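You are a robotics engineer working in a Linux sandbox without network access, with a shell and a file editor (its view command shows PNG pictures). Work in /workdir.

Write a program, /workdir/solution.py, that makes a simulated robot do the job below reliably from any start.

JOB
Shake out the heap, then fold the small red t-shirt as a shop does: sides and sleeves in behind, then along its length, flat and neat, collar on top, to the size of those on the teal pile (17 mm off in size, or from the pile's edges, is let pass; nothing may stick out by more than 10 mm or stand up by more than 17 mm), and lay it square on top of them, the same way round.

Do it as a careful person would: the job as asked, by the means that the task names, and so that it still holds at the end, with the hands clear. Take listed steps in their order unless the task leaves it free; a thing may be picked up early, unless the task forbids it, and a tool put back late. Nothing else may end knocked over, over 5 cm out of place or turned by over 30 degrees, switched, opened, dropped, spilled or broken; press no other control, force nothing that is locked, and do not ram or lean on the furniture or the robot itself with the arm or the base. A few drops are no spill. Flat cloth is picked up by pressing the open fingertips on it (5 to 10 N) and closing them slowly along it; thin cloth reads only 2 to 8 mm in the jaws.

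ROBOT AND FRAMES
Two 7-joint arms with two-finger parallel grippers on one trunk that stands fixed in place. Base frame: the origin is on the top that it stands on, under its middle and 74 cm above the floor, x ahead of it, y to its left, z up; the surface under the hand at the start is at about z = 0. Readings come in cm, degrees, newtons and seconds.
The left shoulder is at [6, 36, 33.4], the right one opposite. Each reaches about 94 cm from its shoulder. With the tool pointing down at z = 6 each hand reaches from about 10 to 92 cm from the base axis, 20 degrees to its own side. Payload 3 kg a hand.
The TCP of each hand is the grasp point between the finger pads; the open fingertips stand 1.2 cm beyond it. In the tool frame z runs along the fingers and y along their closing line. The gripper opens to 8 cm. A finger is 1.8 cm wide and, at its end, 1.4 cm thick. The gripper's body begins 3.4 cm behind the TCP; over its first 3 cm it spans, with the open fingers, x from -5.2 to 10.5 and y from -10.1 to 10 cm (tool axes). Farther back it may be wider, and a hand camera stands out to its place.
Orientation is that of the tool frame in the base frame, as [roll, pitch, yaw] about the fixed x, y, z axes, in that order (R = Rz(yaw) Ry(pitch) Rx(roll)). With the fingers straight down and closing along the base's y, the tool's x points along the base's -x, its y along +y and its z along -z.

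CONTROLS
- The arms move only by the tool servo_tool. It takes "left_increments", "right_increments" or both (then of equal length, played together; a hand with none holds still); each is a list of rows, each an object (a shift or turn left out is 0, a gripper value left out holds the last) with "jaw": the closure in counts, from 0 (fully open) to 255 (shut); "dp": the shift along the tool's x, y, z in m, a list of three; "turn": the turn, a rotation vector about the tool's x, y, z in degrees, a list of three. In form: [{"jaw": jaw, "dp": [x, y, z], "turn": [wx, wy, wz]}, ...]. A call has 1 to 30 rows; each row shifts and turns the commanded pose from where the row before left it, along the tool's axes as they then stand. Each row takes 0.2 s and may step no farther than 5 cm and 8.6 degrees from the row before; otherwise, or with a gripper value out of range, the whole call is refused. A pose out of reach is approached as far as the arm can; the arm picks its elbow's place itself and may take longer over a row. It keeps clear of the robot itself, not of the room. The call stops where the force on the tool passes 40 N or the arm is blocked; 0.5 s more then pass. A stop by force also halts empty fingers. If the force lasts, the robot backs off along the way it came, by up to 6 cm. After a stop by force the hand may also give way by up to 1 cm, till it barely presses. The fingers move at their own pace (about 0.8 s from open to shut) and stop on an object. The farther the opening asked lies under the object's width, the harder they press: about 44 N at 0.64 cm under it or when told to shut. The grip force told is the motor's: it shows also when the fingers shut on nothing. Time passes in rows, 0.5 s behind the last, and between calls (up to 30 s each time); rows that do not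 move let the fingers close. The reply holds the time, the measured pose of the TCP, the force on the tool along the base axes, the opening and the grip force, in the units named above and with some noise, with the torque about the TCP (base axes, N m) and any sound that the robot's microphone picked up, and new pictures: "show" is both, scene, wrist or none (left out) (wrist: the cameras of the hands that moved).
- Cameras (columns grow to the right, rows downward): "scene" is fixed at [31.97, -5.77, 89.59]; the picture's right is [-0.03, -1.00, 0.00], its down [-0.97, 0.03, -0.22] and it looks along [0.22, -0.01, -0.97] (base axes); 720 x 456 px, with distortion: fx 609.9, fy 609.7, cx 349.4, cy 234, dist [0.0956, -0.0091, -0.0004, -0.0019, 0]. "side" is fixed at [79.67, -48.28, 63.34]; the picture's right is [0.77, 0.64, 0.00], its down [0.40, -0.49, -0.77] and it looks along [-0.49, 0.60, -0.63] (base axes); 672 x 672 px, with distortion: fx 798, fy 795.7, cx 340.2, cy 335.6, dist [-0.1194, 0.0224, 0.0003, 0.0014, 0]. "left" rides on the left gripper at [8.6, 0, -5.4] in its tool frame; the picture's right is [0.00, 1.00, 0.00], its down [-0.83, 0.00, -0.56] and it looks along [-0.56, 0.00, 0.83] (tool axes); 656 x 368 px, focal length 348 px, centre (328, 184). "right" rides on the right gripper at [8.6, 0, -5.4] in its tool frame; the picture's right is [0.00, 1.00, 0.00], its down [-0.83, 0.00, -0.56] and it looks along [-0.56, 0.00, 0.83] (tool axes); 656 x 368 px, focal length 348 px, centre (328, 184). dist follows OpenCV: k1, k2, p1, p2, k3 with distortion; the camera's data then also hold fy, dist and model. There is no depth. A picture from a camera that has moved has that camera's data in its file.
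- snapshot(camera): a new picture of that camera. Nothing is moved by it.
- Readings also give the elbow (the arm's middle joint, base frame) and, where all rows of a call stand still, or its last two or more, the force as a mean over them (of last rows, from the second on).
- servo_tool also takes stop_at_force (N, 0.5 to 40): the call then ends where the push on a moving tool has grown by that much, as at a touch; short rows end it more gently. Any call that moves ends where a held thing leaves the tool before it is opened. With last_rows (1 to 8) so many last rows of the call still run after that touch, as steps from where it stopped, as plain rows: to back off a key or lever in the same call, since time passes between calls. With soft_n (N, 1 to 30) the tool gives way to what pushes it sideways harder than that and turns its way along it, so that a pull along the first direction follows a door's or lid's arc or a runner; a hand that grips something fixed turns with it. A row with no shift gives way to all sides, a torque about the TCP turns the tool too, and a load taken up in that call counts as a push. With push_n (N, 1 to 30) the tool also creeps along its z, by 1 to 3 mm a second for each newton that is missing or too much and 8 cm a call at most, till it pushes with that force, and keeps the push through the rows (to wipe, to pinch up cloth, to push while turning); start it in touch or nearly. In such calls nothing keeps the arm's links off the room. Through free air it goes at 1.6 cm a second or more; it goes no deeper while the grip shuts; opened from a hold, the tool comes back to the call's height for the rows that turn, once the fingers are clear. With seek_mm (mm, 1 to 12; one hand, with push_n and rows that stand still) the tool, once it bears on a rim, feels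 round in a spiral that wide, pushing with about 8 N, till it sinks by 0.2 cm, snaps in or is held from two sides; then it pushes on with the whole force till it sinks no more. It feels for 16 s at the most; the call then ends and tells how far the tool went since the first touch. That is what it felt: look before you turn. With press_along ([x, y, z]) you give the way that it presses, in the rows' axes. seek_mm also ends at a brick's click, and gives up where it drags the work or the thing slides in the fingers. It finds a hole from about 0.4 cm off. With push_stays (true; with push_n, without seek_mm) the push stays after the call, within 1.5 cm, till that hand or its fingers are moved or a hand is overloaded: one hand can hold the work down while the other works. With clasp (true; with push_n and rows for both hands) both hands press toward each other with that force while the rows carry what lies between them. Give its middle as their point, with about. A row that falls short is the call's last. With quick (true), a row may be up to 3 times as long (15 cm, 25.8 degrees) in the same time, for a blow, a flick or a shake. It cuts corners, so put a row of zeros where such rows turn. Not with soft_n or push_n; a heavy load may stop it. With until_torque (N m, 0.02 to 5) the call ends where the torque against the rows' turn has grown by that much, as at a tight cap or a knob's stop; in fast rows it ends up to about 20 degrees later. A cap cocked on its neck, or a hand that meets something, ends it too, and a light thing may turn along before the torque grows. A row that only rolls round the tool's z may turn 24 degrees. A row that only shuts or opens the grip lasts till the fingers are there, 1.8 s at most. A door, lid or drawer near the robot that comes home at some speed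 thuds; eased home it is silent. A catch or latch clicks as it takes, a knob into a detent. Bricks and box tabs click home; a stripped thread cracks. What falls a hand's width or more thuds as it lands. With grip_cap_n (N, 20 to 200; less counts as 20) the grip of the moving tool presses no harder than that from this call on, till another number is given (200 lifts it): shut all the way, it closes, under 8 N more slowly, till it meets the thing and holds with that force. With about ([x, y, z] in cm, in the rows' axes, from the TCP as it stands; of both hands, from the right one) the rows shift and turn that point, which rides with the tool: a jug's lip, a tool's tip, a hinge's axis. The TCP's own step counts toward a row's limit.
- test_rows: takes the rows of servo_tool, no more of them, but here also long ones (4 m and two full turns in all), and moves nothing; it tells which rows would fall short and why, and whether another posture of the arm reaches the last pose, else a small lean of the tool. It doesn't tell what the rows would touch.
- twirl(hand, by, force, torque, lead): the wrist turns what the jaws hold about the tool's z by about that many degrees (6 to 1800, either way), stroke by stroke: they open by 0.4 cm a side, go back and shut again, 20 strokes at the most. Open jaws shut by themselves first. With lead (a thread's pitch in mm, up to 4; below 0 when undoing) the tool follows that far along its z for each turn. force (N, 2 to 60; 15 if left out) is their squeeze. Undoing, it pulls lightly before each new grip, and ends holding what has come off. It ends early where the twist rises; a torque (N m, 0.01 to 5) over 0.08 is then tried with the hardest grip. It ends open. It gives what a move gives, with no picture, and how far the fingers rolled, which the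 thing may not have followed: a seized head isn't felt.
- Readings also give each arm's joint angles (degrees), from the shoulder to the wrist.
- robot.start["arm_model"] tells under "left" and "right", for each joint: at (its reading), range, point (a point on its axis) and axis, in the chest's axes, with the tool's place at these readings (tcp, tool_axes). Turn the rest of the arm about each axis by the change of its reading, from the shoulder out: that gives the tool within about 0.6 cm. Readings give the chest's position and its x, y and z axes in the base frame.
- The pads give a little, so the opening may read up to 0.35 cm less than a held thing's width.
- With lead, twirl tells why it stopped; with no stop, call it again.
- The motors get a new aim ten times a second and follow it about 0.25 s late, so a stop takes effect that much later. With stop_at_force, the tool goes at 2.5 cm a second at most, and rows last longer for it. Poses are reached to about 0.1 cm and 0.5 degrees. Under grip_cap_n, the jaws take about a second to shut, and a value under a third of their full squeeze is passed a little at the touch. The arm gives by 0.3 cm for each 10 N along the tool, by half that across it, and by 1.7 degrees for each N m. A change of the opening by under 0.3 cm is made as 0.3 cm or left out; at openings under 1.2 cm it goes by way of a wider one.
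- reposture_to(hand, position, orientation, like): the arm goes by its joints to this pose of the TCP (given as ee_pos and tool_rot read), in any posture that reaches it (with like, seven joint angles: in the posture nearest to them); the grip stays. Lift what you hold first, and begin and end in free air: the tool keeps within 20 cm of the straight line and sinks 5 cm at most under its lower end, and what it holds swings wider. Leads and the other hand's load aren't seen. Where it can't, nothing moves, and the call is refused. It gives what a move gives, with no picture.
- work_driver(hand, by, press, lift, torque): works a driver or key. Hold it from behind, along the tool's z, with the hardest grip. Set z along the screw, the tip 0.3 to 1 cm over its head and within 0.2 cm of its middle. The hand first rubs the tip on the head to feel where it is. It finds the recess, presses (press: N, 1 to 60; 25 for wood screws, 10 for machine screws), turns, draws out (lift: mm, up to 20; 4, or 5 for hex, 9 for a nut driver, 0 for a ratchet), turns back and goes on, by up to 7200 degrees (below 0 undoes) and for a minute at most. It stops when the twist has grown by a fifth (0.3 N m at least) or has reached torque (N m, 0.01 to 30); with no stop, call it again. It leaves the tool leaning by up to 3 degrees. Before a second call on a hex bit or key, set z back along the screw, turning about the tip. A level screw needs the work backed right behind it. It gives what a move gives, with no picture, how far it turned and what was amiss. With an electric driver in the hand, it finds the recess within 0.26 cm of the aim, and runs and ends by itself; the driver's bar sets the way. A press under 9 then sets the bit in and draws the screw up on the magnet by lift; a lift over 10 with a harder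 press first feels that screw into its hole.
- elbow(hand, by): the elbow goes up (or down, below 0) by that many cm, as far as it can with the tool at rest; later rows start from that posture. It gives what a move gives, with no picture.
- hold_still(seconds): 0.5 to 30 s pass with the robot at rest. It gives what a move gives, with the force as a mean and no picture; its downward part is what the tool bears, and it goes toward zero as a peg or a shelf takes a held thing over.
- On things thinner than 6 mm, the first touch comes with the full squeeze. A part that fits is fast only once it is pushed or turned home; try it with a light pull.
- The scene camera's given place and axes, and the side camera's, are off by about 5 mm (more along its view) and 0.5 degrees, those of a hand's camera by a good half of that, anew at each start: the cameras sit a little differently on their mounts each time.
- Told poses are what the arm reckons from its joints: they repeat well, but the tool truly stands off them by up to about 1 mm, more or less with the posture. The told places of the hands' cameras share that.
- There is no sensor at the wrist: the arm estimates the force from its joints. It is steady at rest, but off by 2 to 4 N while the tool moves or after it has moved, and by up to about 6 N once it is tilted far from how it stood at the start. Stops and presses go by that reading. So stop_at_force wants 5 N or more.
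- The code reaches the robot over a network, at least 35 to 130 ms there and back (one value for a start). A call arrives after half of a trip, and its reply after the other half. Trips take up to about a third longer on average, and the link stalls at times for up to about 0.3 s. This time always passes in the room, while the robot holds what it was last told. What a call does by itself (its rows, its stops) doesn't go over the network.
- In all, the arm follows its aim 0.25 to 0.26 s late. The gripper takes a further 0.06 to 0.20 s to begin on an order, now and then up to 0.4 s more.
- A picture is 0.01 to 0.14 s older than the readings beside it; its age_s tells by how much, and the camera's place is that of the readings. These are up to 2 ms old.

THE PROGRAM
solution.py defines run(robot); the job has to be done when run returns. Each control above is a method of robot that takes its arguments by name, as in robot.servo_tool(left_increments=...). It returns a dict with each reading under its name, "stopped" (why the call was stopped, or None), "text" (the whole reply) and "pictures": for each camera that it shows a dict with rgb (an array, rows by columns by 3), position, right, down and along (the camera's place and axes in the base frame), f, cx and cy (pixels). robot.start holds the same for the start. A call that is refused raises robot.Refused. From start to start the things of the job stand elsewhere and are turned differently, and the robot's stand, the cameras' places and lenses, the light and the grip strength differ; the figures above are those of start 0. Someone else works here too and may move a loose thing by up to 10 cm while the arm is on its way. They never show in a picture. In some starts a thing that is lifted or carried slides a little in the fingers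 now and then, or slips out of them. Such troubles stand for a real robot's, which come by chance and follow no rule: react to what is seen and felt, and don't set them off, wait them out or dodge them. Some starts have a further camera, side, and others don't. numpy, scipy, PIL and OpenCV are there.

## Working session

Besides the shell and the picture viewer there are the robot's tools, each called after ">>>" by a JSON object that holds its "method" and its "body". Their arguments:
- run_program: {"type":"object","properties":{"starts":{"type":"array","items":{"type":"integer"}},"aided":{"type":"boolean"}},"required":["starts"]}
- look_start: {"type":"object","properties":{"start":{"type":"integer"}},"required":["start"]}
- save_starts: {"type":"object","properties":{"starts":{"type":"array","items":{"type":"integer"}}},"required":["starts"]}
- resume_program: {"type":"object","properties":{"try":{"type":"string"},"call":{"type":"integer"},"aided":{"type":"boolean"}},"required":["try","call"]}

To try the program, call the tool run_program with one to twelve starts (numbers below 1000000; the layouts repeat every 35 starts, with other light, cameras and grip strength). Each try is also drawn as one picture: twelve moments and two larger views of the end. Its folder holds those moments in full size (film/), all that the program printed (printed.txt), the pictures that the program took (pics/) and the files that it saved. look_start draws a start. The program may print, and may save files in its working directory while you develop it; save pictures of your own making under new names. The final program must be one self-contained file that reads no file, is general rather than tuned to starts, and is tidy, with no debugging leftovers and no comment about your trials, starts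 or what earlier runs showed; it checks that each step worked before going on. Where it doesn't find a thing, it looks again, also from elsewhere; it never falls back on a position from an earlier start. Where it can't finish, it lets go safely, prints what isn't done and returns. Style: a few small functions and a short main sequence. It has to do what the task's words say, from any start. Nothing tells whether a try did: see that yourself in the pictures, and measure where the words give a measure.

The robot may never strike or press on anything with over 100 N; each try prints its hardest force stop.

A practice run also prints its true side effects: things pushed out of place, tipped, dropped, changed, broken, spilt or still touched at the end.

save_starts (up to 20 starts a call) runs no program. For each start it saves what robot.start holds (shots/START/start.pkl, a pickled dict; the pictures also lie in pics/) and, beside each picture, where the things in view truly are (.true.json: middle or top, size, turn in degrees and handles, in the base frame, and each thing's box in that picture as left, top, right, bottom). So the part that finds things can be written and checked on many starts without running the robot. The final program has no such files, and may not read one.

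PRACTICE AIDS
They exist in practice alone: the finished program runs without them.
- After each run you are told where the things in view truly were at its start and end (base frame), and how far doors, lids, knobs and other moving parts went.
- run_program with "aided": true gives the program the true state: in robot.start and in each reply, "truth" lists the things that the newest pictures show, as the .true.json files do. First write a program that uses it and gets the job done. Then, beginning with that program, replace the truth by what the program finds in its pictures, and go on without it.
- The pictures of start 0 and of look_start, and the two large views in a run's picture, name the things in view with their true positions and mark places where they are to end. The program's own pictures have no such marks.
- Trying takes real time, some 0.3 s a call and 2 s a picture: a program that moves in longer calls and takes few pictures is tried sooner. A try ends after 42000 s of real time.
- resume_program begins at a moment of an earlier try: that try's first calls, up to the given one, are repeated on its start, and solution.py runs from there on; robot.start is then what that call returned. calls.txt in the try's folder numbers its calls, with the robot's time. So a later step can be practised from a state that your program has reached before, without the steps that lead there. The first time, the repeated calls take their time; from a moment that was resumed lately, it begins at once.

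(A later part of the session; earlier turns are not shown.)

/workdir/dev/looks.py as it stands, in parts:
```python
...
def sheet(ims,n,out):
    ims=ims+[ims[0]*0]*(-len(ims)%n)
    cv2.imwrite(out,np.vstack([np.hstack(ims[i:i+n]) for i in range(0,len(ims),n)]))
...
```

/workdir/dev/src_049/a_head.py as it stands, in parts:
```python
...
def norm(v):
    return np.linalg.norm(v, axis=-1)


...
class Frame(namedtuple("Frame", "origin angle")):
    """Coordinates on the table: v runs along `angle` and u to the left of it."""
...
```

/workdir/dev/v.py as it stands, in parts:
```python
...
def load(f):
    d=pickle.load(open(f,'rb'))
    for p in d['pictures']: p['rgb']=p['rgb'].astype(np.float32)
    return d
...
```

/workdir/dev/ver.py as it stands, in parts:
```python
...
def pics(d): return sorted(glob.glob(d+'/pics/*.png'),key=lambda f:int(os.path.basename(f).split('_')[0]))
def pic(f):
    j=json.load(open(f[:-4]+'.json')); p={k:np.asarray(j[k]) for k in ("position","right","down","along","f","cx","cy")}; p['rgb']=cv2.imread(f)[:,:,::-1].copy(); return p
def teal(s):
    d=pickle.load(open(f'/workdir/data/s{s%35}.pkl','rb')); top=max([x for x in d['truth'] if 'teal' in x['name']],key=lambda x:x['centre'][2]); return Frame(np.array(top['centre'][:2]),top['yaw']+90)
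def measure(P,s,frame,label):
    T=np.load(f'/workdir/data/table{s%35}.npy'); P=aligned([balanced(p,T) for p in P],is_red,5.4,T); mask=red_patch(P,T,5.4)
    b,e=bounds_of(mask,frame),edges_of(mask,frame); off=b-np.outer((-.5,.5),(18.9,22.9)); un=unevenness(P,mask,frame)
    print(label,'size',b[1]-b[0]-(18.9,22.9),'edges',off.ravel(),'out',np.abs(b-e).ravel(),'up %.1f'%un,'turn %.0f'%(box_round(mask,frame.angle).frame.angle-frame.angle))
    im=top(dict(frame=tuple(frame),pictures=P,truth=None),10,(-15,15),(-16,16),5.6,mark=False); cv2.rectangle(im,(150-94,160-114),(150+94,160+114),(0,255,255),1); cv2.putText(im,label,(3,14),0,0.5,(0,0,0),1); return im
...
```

View /workdir/viz/a.jpg

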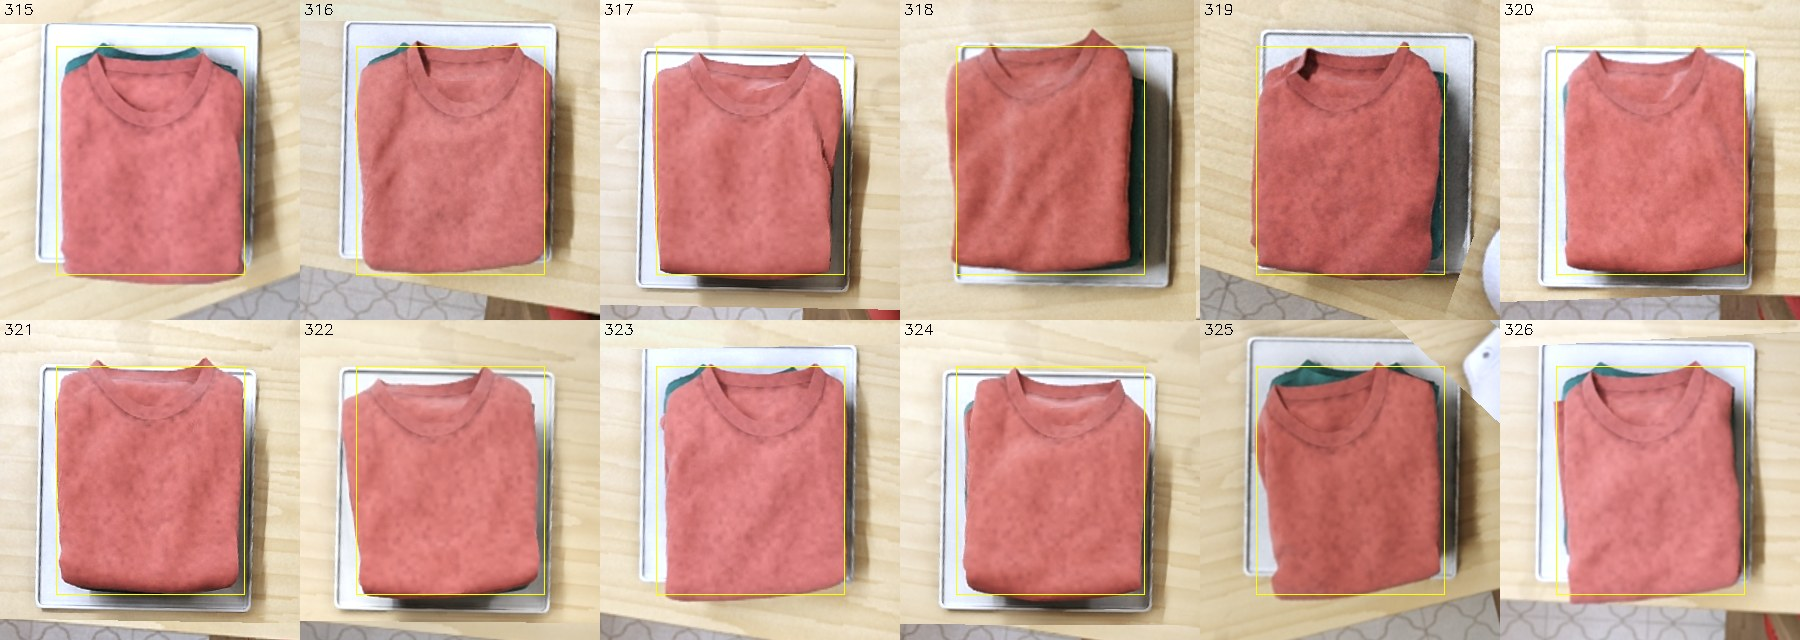

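```bash
cd /workdir; cat > dev/t57.py <<'E'
exec(open('/workdir/dev/ver.py').read().split("if __name__==")[0])
ims=[]
for s in map(int,sys.argv[2:]):
    d=f'/workdir/runs/{sys.argv[1]}_start{s}'; fr=teal(s) if s!=319 else Frame(np.array([25.8,16.5]),257); F=pics(d); hit=[]
    for f in F:
        j=json.load(open(f[:-4]+'.json')); p=np.array(j['position']); hit.append(abs(np.linalg.norm(p-np.r_[fr.origin,5.4])-42.3)<1.3 and 44<p[2]<48)
    for i in range(len(F)-1):
        if hit[i] and hit[i+1]:
            try:
                P=[pic(f) for f in F[i:i+2]]; ims.append(measure(P,s,fr,'%d/%s'%(s,os.path.basename(F[i])[:-4])))
            except Trouble as e: pass
sheet(ims,4)
E
python dev/t57.py 049 319 321
```

```text
319/416_right size [ 1.6 -0.1] edges [-2.  -0.2 -0.4 -0.2] out [1.6 0.7 0.7 1.1] up 0.8 turn -8
319/819_right size [-0.4 -0.5] edges [-0.4 -0.2 -0.9 -0.6] out [0.9 0.1 0.6 0.8] up 0.6 turn -4
319/1209_right size [0.9 0. ] edges [-0.6 -0.9  0.2 -0.9] out [1.  0.7 0.8 1.3] up 1.1 turn -9
319/1598_right size [ 1.3 -0.2] edges [-1.6 -0.7 -0.3 -0.8] out [1.2 0.3 0.3 0.7] up 0.8 turn -2
319/2106_right size [-0.   0.3] edges [ 0.4 -0.5  0.4 -0.2] out [0.3 0.2 0.2 0.7] up 0.6 turn -4
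321/234_left size [2.2 1.4] edges [-0.7 -0.2  1.4  1.2] out [0.4 0.1 0.9 1. ] up 0.9 turn 6
321/566_left size [-0.1  0.3] edges [0.1 0.2 0.  0.5] out [0.2 0.2 0.3 0.8] up 0.6 turn -0
```

View /workdir/viz/a.jpg

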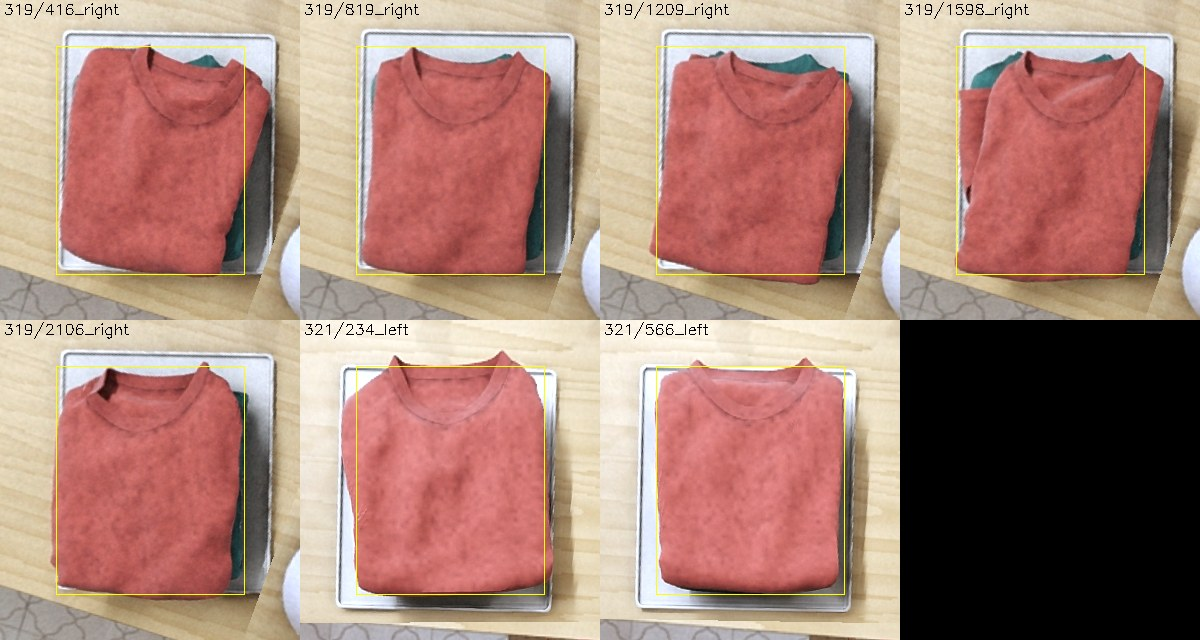

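```bash
cd /workdir && cmp solution.py dev/final_049.py && echo same && wc -l solution.py && grep -n "open(\|truth\|imwrite\|np.save\|pickle\|\.save(" solution.py; grep -n "#" solution.py | head -100
```

```text
same
1487 solution.py
34:# ---------------------------------------------------------------- plane geometry
81:# ---------------------------------------------------------------- pictures as maps of the table
86:FINGER_ROW = 272  # below this row a hand camera sees its own fingers
209:# ---------------------------------------------------------------- the arms: reach and clearance
210:# A pose is [x, y, z, yaw, tilt x, tilt y] of the fingertips. Untilted, the fingers point down, close across
211:# the yaw and have their camera behind them; the tilt is the way and the angle by which they point aside.
212:# A station holds the poses of the left and the right hand, a path is an array of stations, and further
213:# leading axes hold alternative paths.
216:EMPTY_GAP = 0.08  # shut fingers read less than this with no cloth between them
220:# The balls that stand for an arm. Three places and a radius each: for the upper arm along it, out of the elbow's
221:# crook and sideways; for the forearm likewise from the wrist back; for the hand in the tool's axes.
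227:BALL_DOUBTS = np.r_[[3] * 8, 2.5, 0.5, [0] * 9]  # the robot picks its elbows' places itself
230:# The shoulders' columns and the mast: x, y, the radius to keep out of and that of the foot.
233:                              for size, count in ((10, 6), (20, 8), (32, 10), (45, 10))])  # along and across the yaw
234:COMFORT = 2.0  # a margin beyond this is worth nothing more
235:LEAST_MERIT = -4.0  # the model is cautious: down to this, the arms mostly find a way
238:MIDDLE = np.array([46.0, 0.0])  # of the space that both arms reach with ease
296:    columns[..., :4, :2] = np.inf  # the forearm passes above the shoulders, though not above the mast
439:# ---------------------------------------------------------------- the arms: moving
511:            if stop and "arm near" not in stop:  # an elbow has swung out against something
573:# ---------------------------------------------------------------- finding things
575:Box = namedtuple("Box", "frame width length")  # the frame's origin is the middle
579:PILE_TOP = 4.2  # a tray and two folded shirts
580:TRAY_RIM = 3.5  # how far the tray stands out round them at the most
584:# Half the outline of a flat t-shirt of this cut, from the hem's middle round to the neck.
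848:# ---------------------------------------------------------------- the paths of each step
849:# The functions take a frame, or many at once, and give both ways of sharing the work between the hands.
851:HEM_INSET = 1.6  # how far from its corners the hem is held
853:GRIP_HALF = 7.0  # how far from its middle the hem is held once the sides are in
854:CARRY_HALF = 5.9  # the same for the packet's fold; held farther out, the sides swing out as it hangs
855:PACKET_BITE = 4.0  # so much of the fold goes between the fingers; with less, its inner layers slip out
856:SHORTER = 2.3  # the packet grows by this much as it hangs and is patted down
857:CREASE = 1.3  # the thick fold forms this far beyond the middle of the hands' way
860:FOLDING = 2  # the next way after the last lay; 0 and 1 are the ways to pick up the hem
1029:    outline = np.minimum(SHIRT, SHOULDER[1])  # the collar may stand out over the table's edge
1031:    room = room._replace(tray_depth=room.tray_depth + 0.5)  # the cloth does not land just where it should
1054:# ---------------------------------------------------------------- handling cloth
1217:# ---------------------------------------------------------------- the steps of the job
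1221:ATTEMPTS = 6  # at the whole job
1222:ROUNDS = 10  # of shaking and laying in each attempt
1223:LEAST_SPAN = 17.8  # a sleeve that reaches out less far is tucked under
1224:ROUNDING = 0.5  # the pile's rounded edges make it look smaller by this much
1225:COLLAR_TIPS = 0.7  # they stand out beyond the shoulders by the shirt's cut
1239:            if area(red) < 500:  # a heap is tall, and seems larger than it is unless it is seen from behind as well
1341:    thickness = np.array([1.5 + 0.6 * (side < 0), 1.5])[:, None, None]  # the second sleeve comes to lie on the first
1404:    put[..., :2] -= 1.8 * np.radians(put[..., 4:]).mean(1, keepdims=True)  # the cloth leaves tilted fingers aslant
1417:    with suppress(Trouble):  # the last check tells whether it lies flat
```

```bash
cd /workdir && sed -n 1,520p solution.py
```

```text
"""Shake out a red t-shirt, fold it as a shop does and lay it on the teal pile.

Lengths are in cm and angles in degrees, in the robot's base frame. The shirt's own
coordinates are u (across, from the middle) and v (from the hem toward the collar).
"""
from collections import namedtuple
from contextlib import suppress
from functools import reduce
from itertools import product

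import cv2
import numpy as np
from scipy.optimize import minimize
from scipy.spatial.transform import Rotation

LEFT, RIGHT = BOTH = (0, 1)
NAMES = ("left", "right")
SIDES = np.array([1, -1])


class Trouble(Exception):
    """A step did not come out as it should."""


class NoRoom(Trouble):
    """Trying again would not help."""


def require(condition, complaint):
    if not condition:
        raise Trouble(complaint)


# ---------------------------------------------------------------- plane geometry

def norm(v):
    return np.linalg.norm(v, axis=-1)


def unit(v):
    v = np.asarray(v, float)
    return v / np.maximum(norm(v), 1e-9)[..., None]


def heading(v):
    return np.degrees(np.arctan2(v[..., 1], v[..., 0]))


def direction(angle):
    return np.stack([np.cos(np.radians(angle)), np.sin(np.radians(angle))], -1)


def wrap(angle, middle=0, period=360):
    return (angle - middle + period / 2) % period - period / 2 + middle


class Frame(namedtuple("Frame", "origin angle")):
    """Coordinates on the table: v runs along `angle` and u to the left of it."""

    def at(self, uv):
        uv = np.asarray(uv, float)
        return self.origin + uv[..., :1] * direction(self.angle + 90) + uv[..., 1:] * direction(self.angle)

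    def local(self, xy):
        return (xy - self.origin) @ direction(np.array([self.angle + 90, self.angle])).T


def frames_of(grid):
    """Many frames at once, from rows of [x, y, angle]."""
    return Frame(grid[:, None, :2], grid[:, None, 2])


def trace(corners, step=1.0):
    """Evenly spaced points along a polyline."""
    corners = np.asarray(corners, float)
    run = np.r_[0, np.cumsum(norm(np.diff(corners, axis=0)))]
    at = np.linspace(0, run[-1], max(int(round(run[-1] / step)), 1) + 1)
    return np.stack([np.interp(at, run, column) for column in corners.T], -1)


# ---------------------------------------------------------------- pictures as maps of the table

CELL = 0.2
MAP_ORIGIN = np.array([-6.0, -76.0])
MAP_XY = (MAP_ORIGIN + CELL * np.stack(np.mgrid[:530, :760], -1)).astype(np.float32)
FINGER_ROW = 272  # below this row a hand camera sees its own fingers


def sample(picture, xy, z):
    """Colours that a hand camera saw at the points xy of height z, and whether it saw them."""
    ray = np.concatenate([xy, np.full(xy.shape[:-1] + (1,), z)], -1) - picture["position"]
    depth = np.maximum(ray @ picture["along"], 1e-3)
    column = picture["f"] * (ray @ picture["right"]) / depth + picture["cx"]
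    row = picture["f"] * (ray @ picture["down"]) / depth + picture["cy"]
    seen = (column > 1) & (column < picture["rgb"].shape[1] - 2) & (row > 1) & (row < FINGER_ROW)
    colours = cv2.remap(picture["rgb"].astype(np.float32), column.astype(np.float32), row.astype(np.float32),
                        cv2.INTER_LINEAR, borderMode=cv2.BORDER_REPLICATE)
    return colours + 1e-3, seen


def lookup(layer, xy):
    """A map's values at the points xy."""
    index = np.clip(np.rint((xy - MAP_ORIGIN) / CELL).astype(int), 0, np.array(layer.shape) - 1)
    return layer[index[..., 0], index[..., 1]]


def area(mask):
    return mask.sum() * CELL ** 2


def opened(mask, size):
    disc = cv2.getStructuringElement(cv2.MORPH_ELLIPSE, (int(size / CELL) | 1,) * 2)
    return cv2.morphologyEx(mask.astype(np.uint8), cv2.MORPH_OPEN, disc) > 0


def depth_in(mask):
    """Distance from a mask's edge: positive inside, negative outside."""
    inside, outside = (cv2.distanceTransform(np.pad(m, 1, constant_values=rim).astype(np.uint8), cv2.DIST_L2, 5)
                       for m, rim in ((mask, False), (~mask, True)))
    return CELL * np.where(mask, inside[1:-1, 1:-1] - 0.5, 0.5 - outside[1:-1, 1:-1])


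def largest(mask, convex=False):
    """The largest patch of a mask, with its holes filled."""
    contours, _ = cv2.findContours(mask.astype(np.uint8), cv2.RETR_EXTERNAL, cv2.CHAIN_APPROX_NONE)
    patch = np.zeros(mask.shape, np.uint8)
    if contours:
        contour = max(contours, key=cv2.contourArea)
        cv2.fillPoly(patch, [cv2.convexHull(contour) if convex else contour], 1)
    return patch > 0


def tints(colours):
    """Log ratios red to green and green to blue, which shadows hardly change."""
    return np.log(colours[..., 0] / colours[..., 1]), np.log(colours[..., 1] / colours[..., 2])


def balanced(picture, table):
    """The picture with its colours scaled so that the table's wood, which is bright and yellow, is neutral."""
    colours, seen = sample(picture, MAP_XY[::3, ::3], 0)
    wood = colours[seen & table[::3, ::3]]
    require(len(wood) > 50, "the table is not in view")
    wood = wood[wood[:, 1] >= 0.7 * np.percentile(wood[:, 1], 93)]
    wood = wood[tints(wood)[1] >= np.percentile(tints(wood)[1], 45)]
    return dict(picture, rgb=(picture["rgb"] + np.float32(4)) / np.median(wood, axis=0))


def is_red(colours):
    redness, yellowness = tints(colours)
    return redness - 0.5 * yellowness > 0.24


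def is_teal(colours):
    return tints(colours)[0] < -0.42


def is_tray(colours):
    """The tray and the shirts on it are less yellow than the wood."""
    return (tints(colours)[1] < -0.09) | is_teal(colours) | is_red(colours)


def agreed(pictures, test, z, xy=MAP_XY):
    """Where the test holds at height z in every picture that shows the place."""
    passed, shown = np.ones(xy.shape[:2], bool), np.zeros(xy.shape[:2], bool)
    for picture in pictures:
        colours, seen = sample(picture, xy, z)
        passed &= test(colours) | ~seen
        shown |= seen
    return passed & shown


def best_span(places, weights):
    """The interval of places, to the nearest half cm, whose weights have the greatest sum."""
    sums = np.r_[0, np.cumsum(np.bincount(np.rint(2 * (places - places.min())).astype(int), weights))]
    end = np.argmax(sums - np.minimum.accumulate(sums))
    return places.min() - 0.25 + np.array([np.argmin(sums[:end + 1]), end]) / 2


def best_rectangle(votes):
    """Mask of the rectangle that gathers the most votes."""
    xy, weights = MAP_XY[::4, ::4].reshape(-1, 2), votes[::4, ::4].ravel()
    found = []
    for angle in np.arange(0.5, 90):
        frame = Frame(np.zeros(2), angle)
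        uv, spans = frame.local(xy), np.zeros((2, 2))
        within = weights > -np.inf
        for axis in (0, 1) * 3:
            spans[axis] = best_span(uv[:, axis], np.where(within, weights, 0) + 0.5 * (not spans.any()))
            within = (uv[:, axis] > spans[axis, 0]) & (uv[:, axis] < spans[axis, 1])
        found.append((weights[((uv > spans[:, 0]) & (uv < spans[:, 1])).all(1)].sum(), frame, spans))
    _, frame, spans = max(found, key=lambda entry: entry[0])
    uv = frame.local(MAP_XY)
    return ((uv > spans[:, 0]) & (uv < spans[:, 1])).all(-1)


def find_table(pictures):
    """The table's top: the rectangle that is most like the wood right in front of the robot."""
    votes, shown = np.zeros(MAP_XY.shape[:2]), np.zeros(MAP_XY.shape[:2])
    for picture in pictures:
        colours, seen = sample(balanced(picture, norm(MAP_XY - (34, 0)) < 33), MAP_XY, 0)
        red, green, blue = np.moveaxis(cv2.blur(colours, (5, 5)), -1, 0)
        woodiness = 1.35 * np.minimum(1.06 * red, green) - blue
        vote = np.clip(8 * (woodiness / np.percentile(woodiness[seen], 96) - 0.66), -1, 1)
        votes += seen * np.where((red > 1.4 * green) | (green > 1.4 * red), -0.1, vote)
        shown += seen
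    return best_rectangle(np.where(shown > 0, votes / np.maximum(shown, 1), -0.05))


# ---------------------------------------------------------------- the arms: reach and clearance
# A pose is [x, y, z, yaw, tilt x, tilt y] of the fingertips. Untilted, the fingers point down, close across
# the yaw and have their camera behind them; the tilt is the way and the angle by which they point aside.
# A station holds the poses of the left and the right hand, a path is an array of stations, and further
# leading axes hold alternative paths.

TIP = 1.2
EMPTY_GAP = 0.08  # shut fingers read less than this with no cloth between them
CAMERA_PLACE, CAMERA_SLANT = np.array([8.6, 0, -5.4 - TIP]), 26
SHOULDERS = np.array([[6.0, 36.0, 33.4], [6.0, -36.0, 33.4]])
UPPER_ARM, FOREARM, WRIST_OFFSET, HAND_LENGTH = 32.7, 39.3, 8.8, 21.9
# The balls that stand for an arm. Three places and a radius each: for the upper arm along it, out of the elbow's
# crook and sideways; for the forearm likewise from the wrist back; for the hand in the tool's axes.
UPPER_BALLS = np.array([[0, 0, 6, 7], [0, 0, -6, 7], [15, 4, 0, 7.5], [32.7, 0, 5.5, 6.5], [32.7, 0, -5.5, 6.5]])
FORE_BALLS = np.array([[30, 6.3, 0, 6.5], [21, 4.5, 1.5, 7], [13, 2.8, 7.5, 3.7], [7, 1.5, 9, 3.3], [0, 0, 8, 5], [0, 0, 1, 5]])
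HAND_BALLS = np.array([[0, 0, -25.4, 5], [0, 0, -20.5, 4.8], [0, 0, -14.5, 4.8], [0, 6.8, -8.5, 3.8], [0, -6.8, -8.5, 3.8],
                       [8, 0, -7, 3.2], [0, 0, -7.5, 4.5], [0, 0, -2, 2.5]])
BALL_RADII = np.concatenate([UPPER_BALLS, FORE_BALLS, HAND_BALLS])[:, 3]
BALL_DOUBTS = np.r_[[3] * 8, 2.5, 0.5, [0] * 9]  # the robot picks its elbows' places itself
UNDERSIDE = np.array([[x, y, -4.6] for x, y in ((-5.2, 0), (10.5, 0), (-3, 10), (3, 10), (-3, -10), (3, -10),
                                                (0, 5), (0, -5), (9, 3), (9, -3), (5, 0))])
# The shoulders' columns and the mast: x, y, the radius to keep out of and that of the foot.
COLUMNS = np.array([[6, 36, 10.8, 11.5], [6, -36, 10.8, 11.5], [0, 0, 3.7, 7]])
TILTS = np.vstack([(0, 0)] + [size * direction(np.arange(0, 360, 360 / count))
                              for size, count in ((10, 6), (20, 8), (32, 10), (45, 10))])  # along and across the yaw
COMFORT = 2.0  # a margin beyond this is worth nothing more
LEAST_MERIT = -4.0  # the model is cautious: down to this, the arms mostly find a way
CHANCE = np.random.default_rng(0)

MIDDLE = np.array([46.0, 0.0])  # of the space that both arms reach with ease
HOME = np.array([[47.0, 22, 44, -90, 0, 0], [47, -22, 44, 90, 0, 0]])


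def poses(xy, z, yaw, tilt=np.zeros(2)):
    return np.stack(np.broadcast_arrays(xy[..., 0], xy[..., 1], z, yaw, tilt[..., 0], tilt[..., 1]), -1).astype(float)


def tool_axes(pose):
    """The tool's x, y and z axes as the rows of a matrix."""
    angle, way = np.radians(norm(pose[..., 4:]))[..., None], unit(pose[..., 4:])
    rows = []
    for level in (-direction(pose[..., 3]), direction(pose[..., 3] + 90)):
        part = (level * way).sum(-1, keepdims=True)
        rows.append(np.concatenate([level + part * (np.cos(angle) - 1) * way, part * np.sin(angle)], -1))
    return np.stack(rows + [np.concatenate([np.sin(angle) * way, -np.cos(angle)], -1)], -2)


def middle_yaw(hand, xy):
    """The yaw at which the last joint stands in the middle of its range."""
    return heading(xy - SHOULDERS[hand, :2]) - 45 * SIDES[hand]


def square_to(axis, way):
    """The unit vector at right angles to an axis that is nearest to the given way."""
    return unit(way - (way * axis).sum(-1, keepdims=True) * axis)


def hand_room(pose, room):
    """The margin by which a hand keeps off the pile, the tray and the table."""
    body = pose[..., None, :3] + UNDERSIDE @ tool_axes(pose)
    over_pile = np.maximum(1.6 - lookup(room.tray_depth, body[..., :2]), 3 * (body[..., 2] - room.pile_top - 0.5))
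    over_tray = np.maximum(-2 * lookup(room.tray_depth, pose[..., :2]) - 7, 3 * (pose[..., 2] - room.pile_top + 1))
    margin = np.min([over_pile.min(-1), over_tray, 4 * (body[..., 2].min(-1) - 0.8)], 0)
    return np.minimum(margin, 3 * margin)


def arm_at(hand, pose, room):
    """Middles of the balls that stand for an arm, and its margin of reach and of room for the hand."""
    shoulder, axes = SHOULDERS[hand], tool_axes(pose)
    along = axes[..., 2, :]
    top = pose[..., :3] - HAND_LENGTH * along
    offset = square_to(along, shoulder + (0, 0, 15) - top)
    wrist = top + WRIST_OFFSET * offset
    span, out = norm(wrist - shoulder), unit(wrist - shoulder)
    ahead = np.clip((span ** 2 + UPPER_ARM ** 2 - FOREARM ** 2) / (2 * span * UPPER_ARM), -1, 0.99)[..., None]
    upper = ahead * out + np.sqrt(1 - ahead ** 2) * square_to(out, np.array([0, 0, 1]))
    elbow = shoulder + UPPER_ARM * upper
    fore = unit(elbow - wrist)
    upper_axes = np.stack([upper, square_to(upper, -out), unit(np.cross(upper, out))], -2)
    fore_axes = np.stack([fore, square_to(fore, out), SIDES[hand] * np.cross(offset, along)], -2)
    balls = np.concatenate([shoulder + UPPER_BALLS[:, :3] @ upper_axes, wrist[..., None, :] + FORE_BALLS[:, :3] @ fore_axes,
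                            pose[..., None, :3] + HAND_BALLS[:, :3] @ axes], -2)

    twist = np.abs(pose[..., 3] - middle_yaw(hand, pose[..., :2]))
    bend = np.degrees(np.arccos(np.clip(-(fore * along).sum(-1), -1, 1)))
    leaning_back = -UPPER_ARM * (upper[..., :2] * unit(out[..., :2])).sum(-1)
    columns = norm(balls[..., 5:, None, :2] - COLUMNS[:, :2]) - COLUMNS[:, 2] - BALL_RADII[5:, None]
    columns[..., :4, :2] = np.inf  # the forearm passes above the shoulders, though not above the mast
    reach = [np.maximum(1.5 * (70.3 - span), 69 - span), 1.5 * (span - room.least_span), (155 - twist) / 5, (165 - bend) / 5]
    trunk = [2 * columns.min((-1, -2)), elbow[..., 0] + 3, 12 - leaning_back, (pose[..., 0] - 10) / 2]
    air = [lookup(room.air_depth, balls[..., 10:, :2]).min(-1), lookup(room.air_depth, elbow[..., :2]) + 7]
    return balls, np.min([*reach, *trunk, *air, hand_room(pose, room)], 0)


def gap_between(balls, others):
    squares = (balls ** 2).sum(-1)[..., None] + (others ** 2).sum(-1)[..., None, :] - 2 * balls @ others.swapaxes(-1, -2)
    return (np.sqrt(np.abs(squares)) - np.add.outer(*[BALL_RADII + BALL_DOUBTS] * 2)).min((-1, -2))


def roll_of(pose):
    """How far the fingers point ahead, which for facing hands is toward each other."""
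    return (pose[..., 4:] * direction(pose[..., 3])).sum(-1)


def toe_in(pose, other, room):
    """The margin by which two lifted hands point toward each other as much as their load needs."""
    return np.where(pose[..., 2] < 4, np.inf, (roll_of(pose) + roll_of(other) - room.least_toe) / 4)


def margins(stations, room):
    """By how much each station is in reach and clear of the robot, the table and the pile."""
    found = []
    for part in np.array_split(stations.reshape(-1, 2, 6), stations.size // 12000 + 1):
        (left, left_margin), (right, right_margin) = (arm_at(hand, part[:, hand], room) for hand in BOTH)
        uncrossed = 5 + 20 * unit(part[:, LEFT, :2] - part[:, RIGHT, :2])[:, 1]
        found.append(np.min([left_margin, right_margin, uncrossed, gap_between(left, right),
                             toe_in(part[:, LEFT], part[:, RIGHT], room)], 0))
    return np.concatenate(found).reshape(stations.shape[:-2])


def leant(pose, tilt, room):
    """The pose tilted farther along its yaw and across it; on the table, where both fingers have to touch, only along."""
    along, across = direction(pose[..., 3]), direction(pose[..., 3] + 90)
    roll = np.maximum(tilt[..., :1], room.least_roll - roll_of(pose)[..., None])
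    pitch = np.where(pose[..., 2:3] < 4, 0, tilt[..., 1:])
    return poses(pose, pose[..., 2], pose[..., 3], pose[..., 4:] + roll * along + pitch * across)


def tilted(stations, room):
    """The stations with each hand at the tilt that gives the most room."""
    options = leant(stations, TILTS[:, None, None], room)
    arms = [arm_at(hand, options[..., hand, :], room) for hand in BOTH]
    costs, rows = 0.03 * np.moveaxis(norm((options - stations)[..., 4:]), -1, 0), np.arange(len(stations))
    picks = [(np.minimum(margin, COMFORT) - cost).argmax(0) for (_, margin), cost in zip(arms, costs)]
    for hand in BOTH * 2:
        balls, margin = arms[hand]
        gap = np.minimum(gap_between(balls, arms[1 - hand][0][picks[1 - hand], rows]),
                         toe_in(options[..., hand, :], options[picks[1 - hand], rows, 1 - hand], room))
        picks[hand] = (1.5 * np.minimum(margin, COMFORT) + np.minimum(gap, COMFORT) - 2 * costs[hand]).argmax(0)
    return np.stack([options[picks[hand], rows, hand] for hand in BOTH], -2)


def eased(paths, room, hopeless=-40):
    """The paths with the hands tilted where they are short of room, and each path's merit: its margin, less for tilts."""
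    paths, found = paths.copy(), margins(paths, room)
    tight = np.argwhere((found < COMFORT) & (found.min(-1, keepdims=True) > hopeless))
    for first in range(0, len(tight), 60):
        index = tuple(tight[first:first + 60].T)
        paths[index] = tilted(paths[index], room)
        found[index] = margins(paths[index], room)
    return paths, np.minimum(found, 1.5 * COMFORT).min(-1) - 0.03 * norm(paths[..., 4:]).mean((-1, -2))


def best_of(paths, room, bonus=0, least=LEAST_MERIT):
    """The best of some alternative paths."""
    paths, merits = eased(np.asarray(paths), room)
    require(merits.max() > least, "the arms have no room for the next move")
    return paths[np.argmax(np.where(merits < min(merits.max(), 0), -np.inf, merits + bonus))]


def cut(path, hands, step):
    """Stations along a path, from its start on, each within a row's step of the one before."""
    moves = np.diff(path, axis=0)[:, hands]
    turning = (np.abs(moves[..., 3]) + 0.6 * norm(moves[..., 4:])) / 7 + norm(moves[..., 4:]) / 17
    ends = np.r_[0, np.cumsum(np.maximum((norm(moves[..., :3]) + 0.15 * turning) / step, turning).max(1) + 1e-3)]
    at = np.linspace(0, ends[-1], int(ends[-1]) + 2)[1:]
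    return np.stack([np.interp(at, ends, column) for column in path.reshape(-1, 12).T], -1).reshape(-1, 2, 6)


def variants(path, room, hands, scatter):
    """A path with its own and with evenly changing tilts, varied by the scatter; the most promising first."""
    k, count = np.linspace(0, 1, len(path) + 1)[1:, None, None], 20 if scatter else 1
    amid, at_end = CHANCE.normal(0, scatter, (2, 2 * count, 1, 2, 2))
    change = amid * np.minimum(1, 5 * np.minimum(k, 1 - k)) + 0.6 * at_end * k
    paths = np.repeat(path[None], 2 * count, 0)
    paths[count:, ..., 4:] = np.linspace(path[0, :, 4:], path[-1, :, 4:], len(path))
    paths = np.where(np.isin(BOTH, hands)[:, None], leant(paths, change, room), path)
    paths = paths[(hand_room(paths, room) > np.minimum(hand_room(path, room), 0) - 0.1).all((1, 2))]
    wobble = norm(np.diff(paths[..., 4:], axis=1)).sum((1, 2))
    return paths[np.argsort(0.015 * wobble - np.minimum(margins(paths, room), COMFORT).min(1))[:6]]


def facing_hands(left, right, left_z, right_z, turn):
    """Stations with the hands facing each other; at no turn the left one is to the left of the right one."""
    return np.stack(np.broadcast_arrays(poses(left, left_z, turn - 90), poses(right, right_z, turn + 90)), -2)


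def parked(hand, room, other_poses):
    """A pose for a hand that is well aside and clear of the other one's poses."""
    spots = np.concatenate([reach * direction(SIDES[hand] * np.arange(40, -61, -10)) for reach in (40, 30, 55)])
    spots = poses(SHOULDERS[hand, :2] + spots, 32, -45 * SIDES[hand])
    balls, margin = arm_at(hand, spots, room)
    gap = gap_between(balls, arm_at(1 - hand, other_poses[:, None], room)[0]).min(0)
    return spots[np.argmax(np.minimum(np.minimum(margin, gap / 2 - 1), COMFORT))]


def one_hand(hand, line, room):
    """The path of one hand through a line of poses, with the other hand parked."""
    return np.where(np.arange(2)[:, None] == hand, line[:, None], parked(1 - hand, room, line))


def swing(start, end, count=7):
    """Stations between two others, the hands turning about their middle."""
    k = np.linspace(0, 1, count + 2)[1:-1]
    path = start + k[:, None, None] * (end - start)
    first, last = (station[LEFT, :2] - station[RIGHT, :2] for station in (start, end))
    angles = [wrap(heading(line), station[:, 3].mean() + 90) for line, station in ((first, start), (last, end))]
    half = np.interp(k, (0, 1), (norm(first), norm(last)))[:, None] / 2 * direction(np.interp(k, (0, 1), angles))
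    path[..., :2] = path[..., :2].mean(1, keepdims=True) + SIDES[:, None] * half[:, None]
    return path


def crowding(station, moves):
    """How much the arms crowd each other if, from a station on, one hand after the other goes to its place in another."""
    gaps = []
    for hand, goal in moves:
        path = np.linspace(station, np.where(np.arange(2)[:, None] == hand, goal, station), 11)[1:]
        gaps.append(gap_between(*(arm_at(side, path[:, side], EMPTY_ROOM)[0] for side in BOTH)))
        station = path[-1]
    return np.maximum(4 - np.array(gaps), 0).sum()


def moved(station, by=(0, 0), z=None):
    """The station shifted over the table, and set to another height."""
    station = station + np.r_[by, 0, 0, 0, 0]
    if z is not None:
        station[..., 2] = z
    return station


# ---------------------------------------------------------------- the arms: moving

class Rig:
    """The robot with its latest readings and what it knows of its surroundings."""

    def __init__(self, robot):
        self.robot, self.now = robot, robot.start
        self.room, self.pile, self.tray_shift = EMPTY_ROOM, None, np.zeros(2)

    def tool(self, hand):
        turn = Rotation.from_euler("xyz", self.now[NAMES[hand] + "_tool_rot"], degrees=True)
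        return np.array(self.now[NAMES[hand] + "_ee_pos"]), turn

    def pose(self, hand):
        place, turn = self.tool(hand)
        _, closing, along = turn.as_matrix().T
        tip, tilt = place + TIP * along, unit(along[:2]) * np.degrees(np.arccos(np.clip(-along[2], -1, 1)))
        untilted = tool_axes(poses(tip, 0, 0, tilt)) @ closing
        return poses(tip, tip[2], wrap(heading(untilted * (-1, 1, 1)) - 90, middle_yaw(hand, tip[:2])), tilt)

    def station(self):
        return np.stack([self.pose(hand) for hand in BOTH])

    def is_at(self, station, hands):
        return norm((self.station() - station)[hands, :3]).max() < 2

    def gaps(self, hands=BOTH):
        return np.array([self.now[NAMES[hand] + "_finger_gap"] for hand in hands])

    def check_hold(self, hands=BOTH):
        require(self.gaps(hands).min() > EMPTY_GAP, "the cloth slipped out of the fingers")

    def rows(self, hand, path, jaws):
        place, turn = self.tool(hand)
        rows = []
        for index, pose in enumerate(path[:, hand]):
            axes = tool_axes(pose)
            next_place, next_turn = pose[:3] - TIP * axes[2], Rotation.from_matrix(axes.T)
            rows.append({"dp": (turn.inv().apply(next_place - place) / 100).tolist(),
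                         "turn": (turn.inv() * next_turn).as_rotvec(degrees=True).tolist()})
            if index in jaws:
                rows[-1]["jaw"] = int(round(255 * (1 - jaws[index] / 8)))
            place, turn = next_place, next_turn
        return rows

    def play(self, path, hands=BOTH, jaws=(), **options):
        """One call with a row for each station; jaws maps row numbers to openings."""
        rows = {NAMES[hand] + "_increments": self.rows(hand, np.asarray(path), jaws) for hand in hands}
        self.now = self.robot.servo_tool(**rows, **options)

    def passable(self, path, hands, scatters):
        """The first variant of a path that the robot reckons it can follow, or else the path itself."""
        for scatter in scatters:
            for variant in variants(path, self.room, hands, scatter):
                some = variant[np.linspace(0, len(path) - 1, min(len(path), 30)).astype(int)]
                reply = self.robot.test_rows(**{NAMES[hand] + "_increments": self.rows(hand, some, ()) for hand in hands})
                if "would fall short" not in reply["text"]:
                    return variant
        return path

    def go(self, *legs, hands=BOTH, step=4.6, opening=None, **options):
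        """Move through stations and paths; where an arm falls short, go on from there with other tilts."""
        path, scatters, hitches = np.concatenate([np.reshape(leg, (-1, 2, 6)) for leg in legs]), (0, 7, 14), 0
        while len(path):
            self.raise_elbows(hands, 9 if hitches else 12)
            here = self.station()[None]
            path = self.passable(cut(np.concatenate([here, path]), hands, step), hands, scatters)
            path = cut(np.concatenate([here, path]), hands, step)
            self.play(path[:30], hands, () if opening is None else {0: opening}, **options)
            done, stop = len(path[:30]), self.now["stopped"]
            if stop and "blocked" not in stop:
                return require("stop_at_force" in options, "a move was cut short: " + stop)
            if stop and "arm near" not in stop:  # an elbow has swung out against something
                self.raise_elbows(hands, 0)
                hitches += 2
            if stop or not self.is_at(path[done - 1], hands):
                done, hitches = norm((path[:30] - self.station())[:, hands, :3]).sum(1).argmin() + 1, hitches + 1
                require(hitches < 6, "a move is blocked or out of reach")
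                done, scatters = min(done, len(path) - 1), (7, 14)
            path = path[done:]

    def reposture(self, hand, pose):
```

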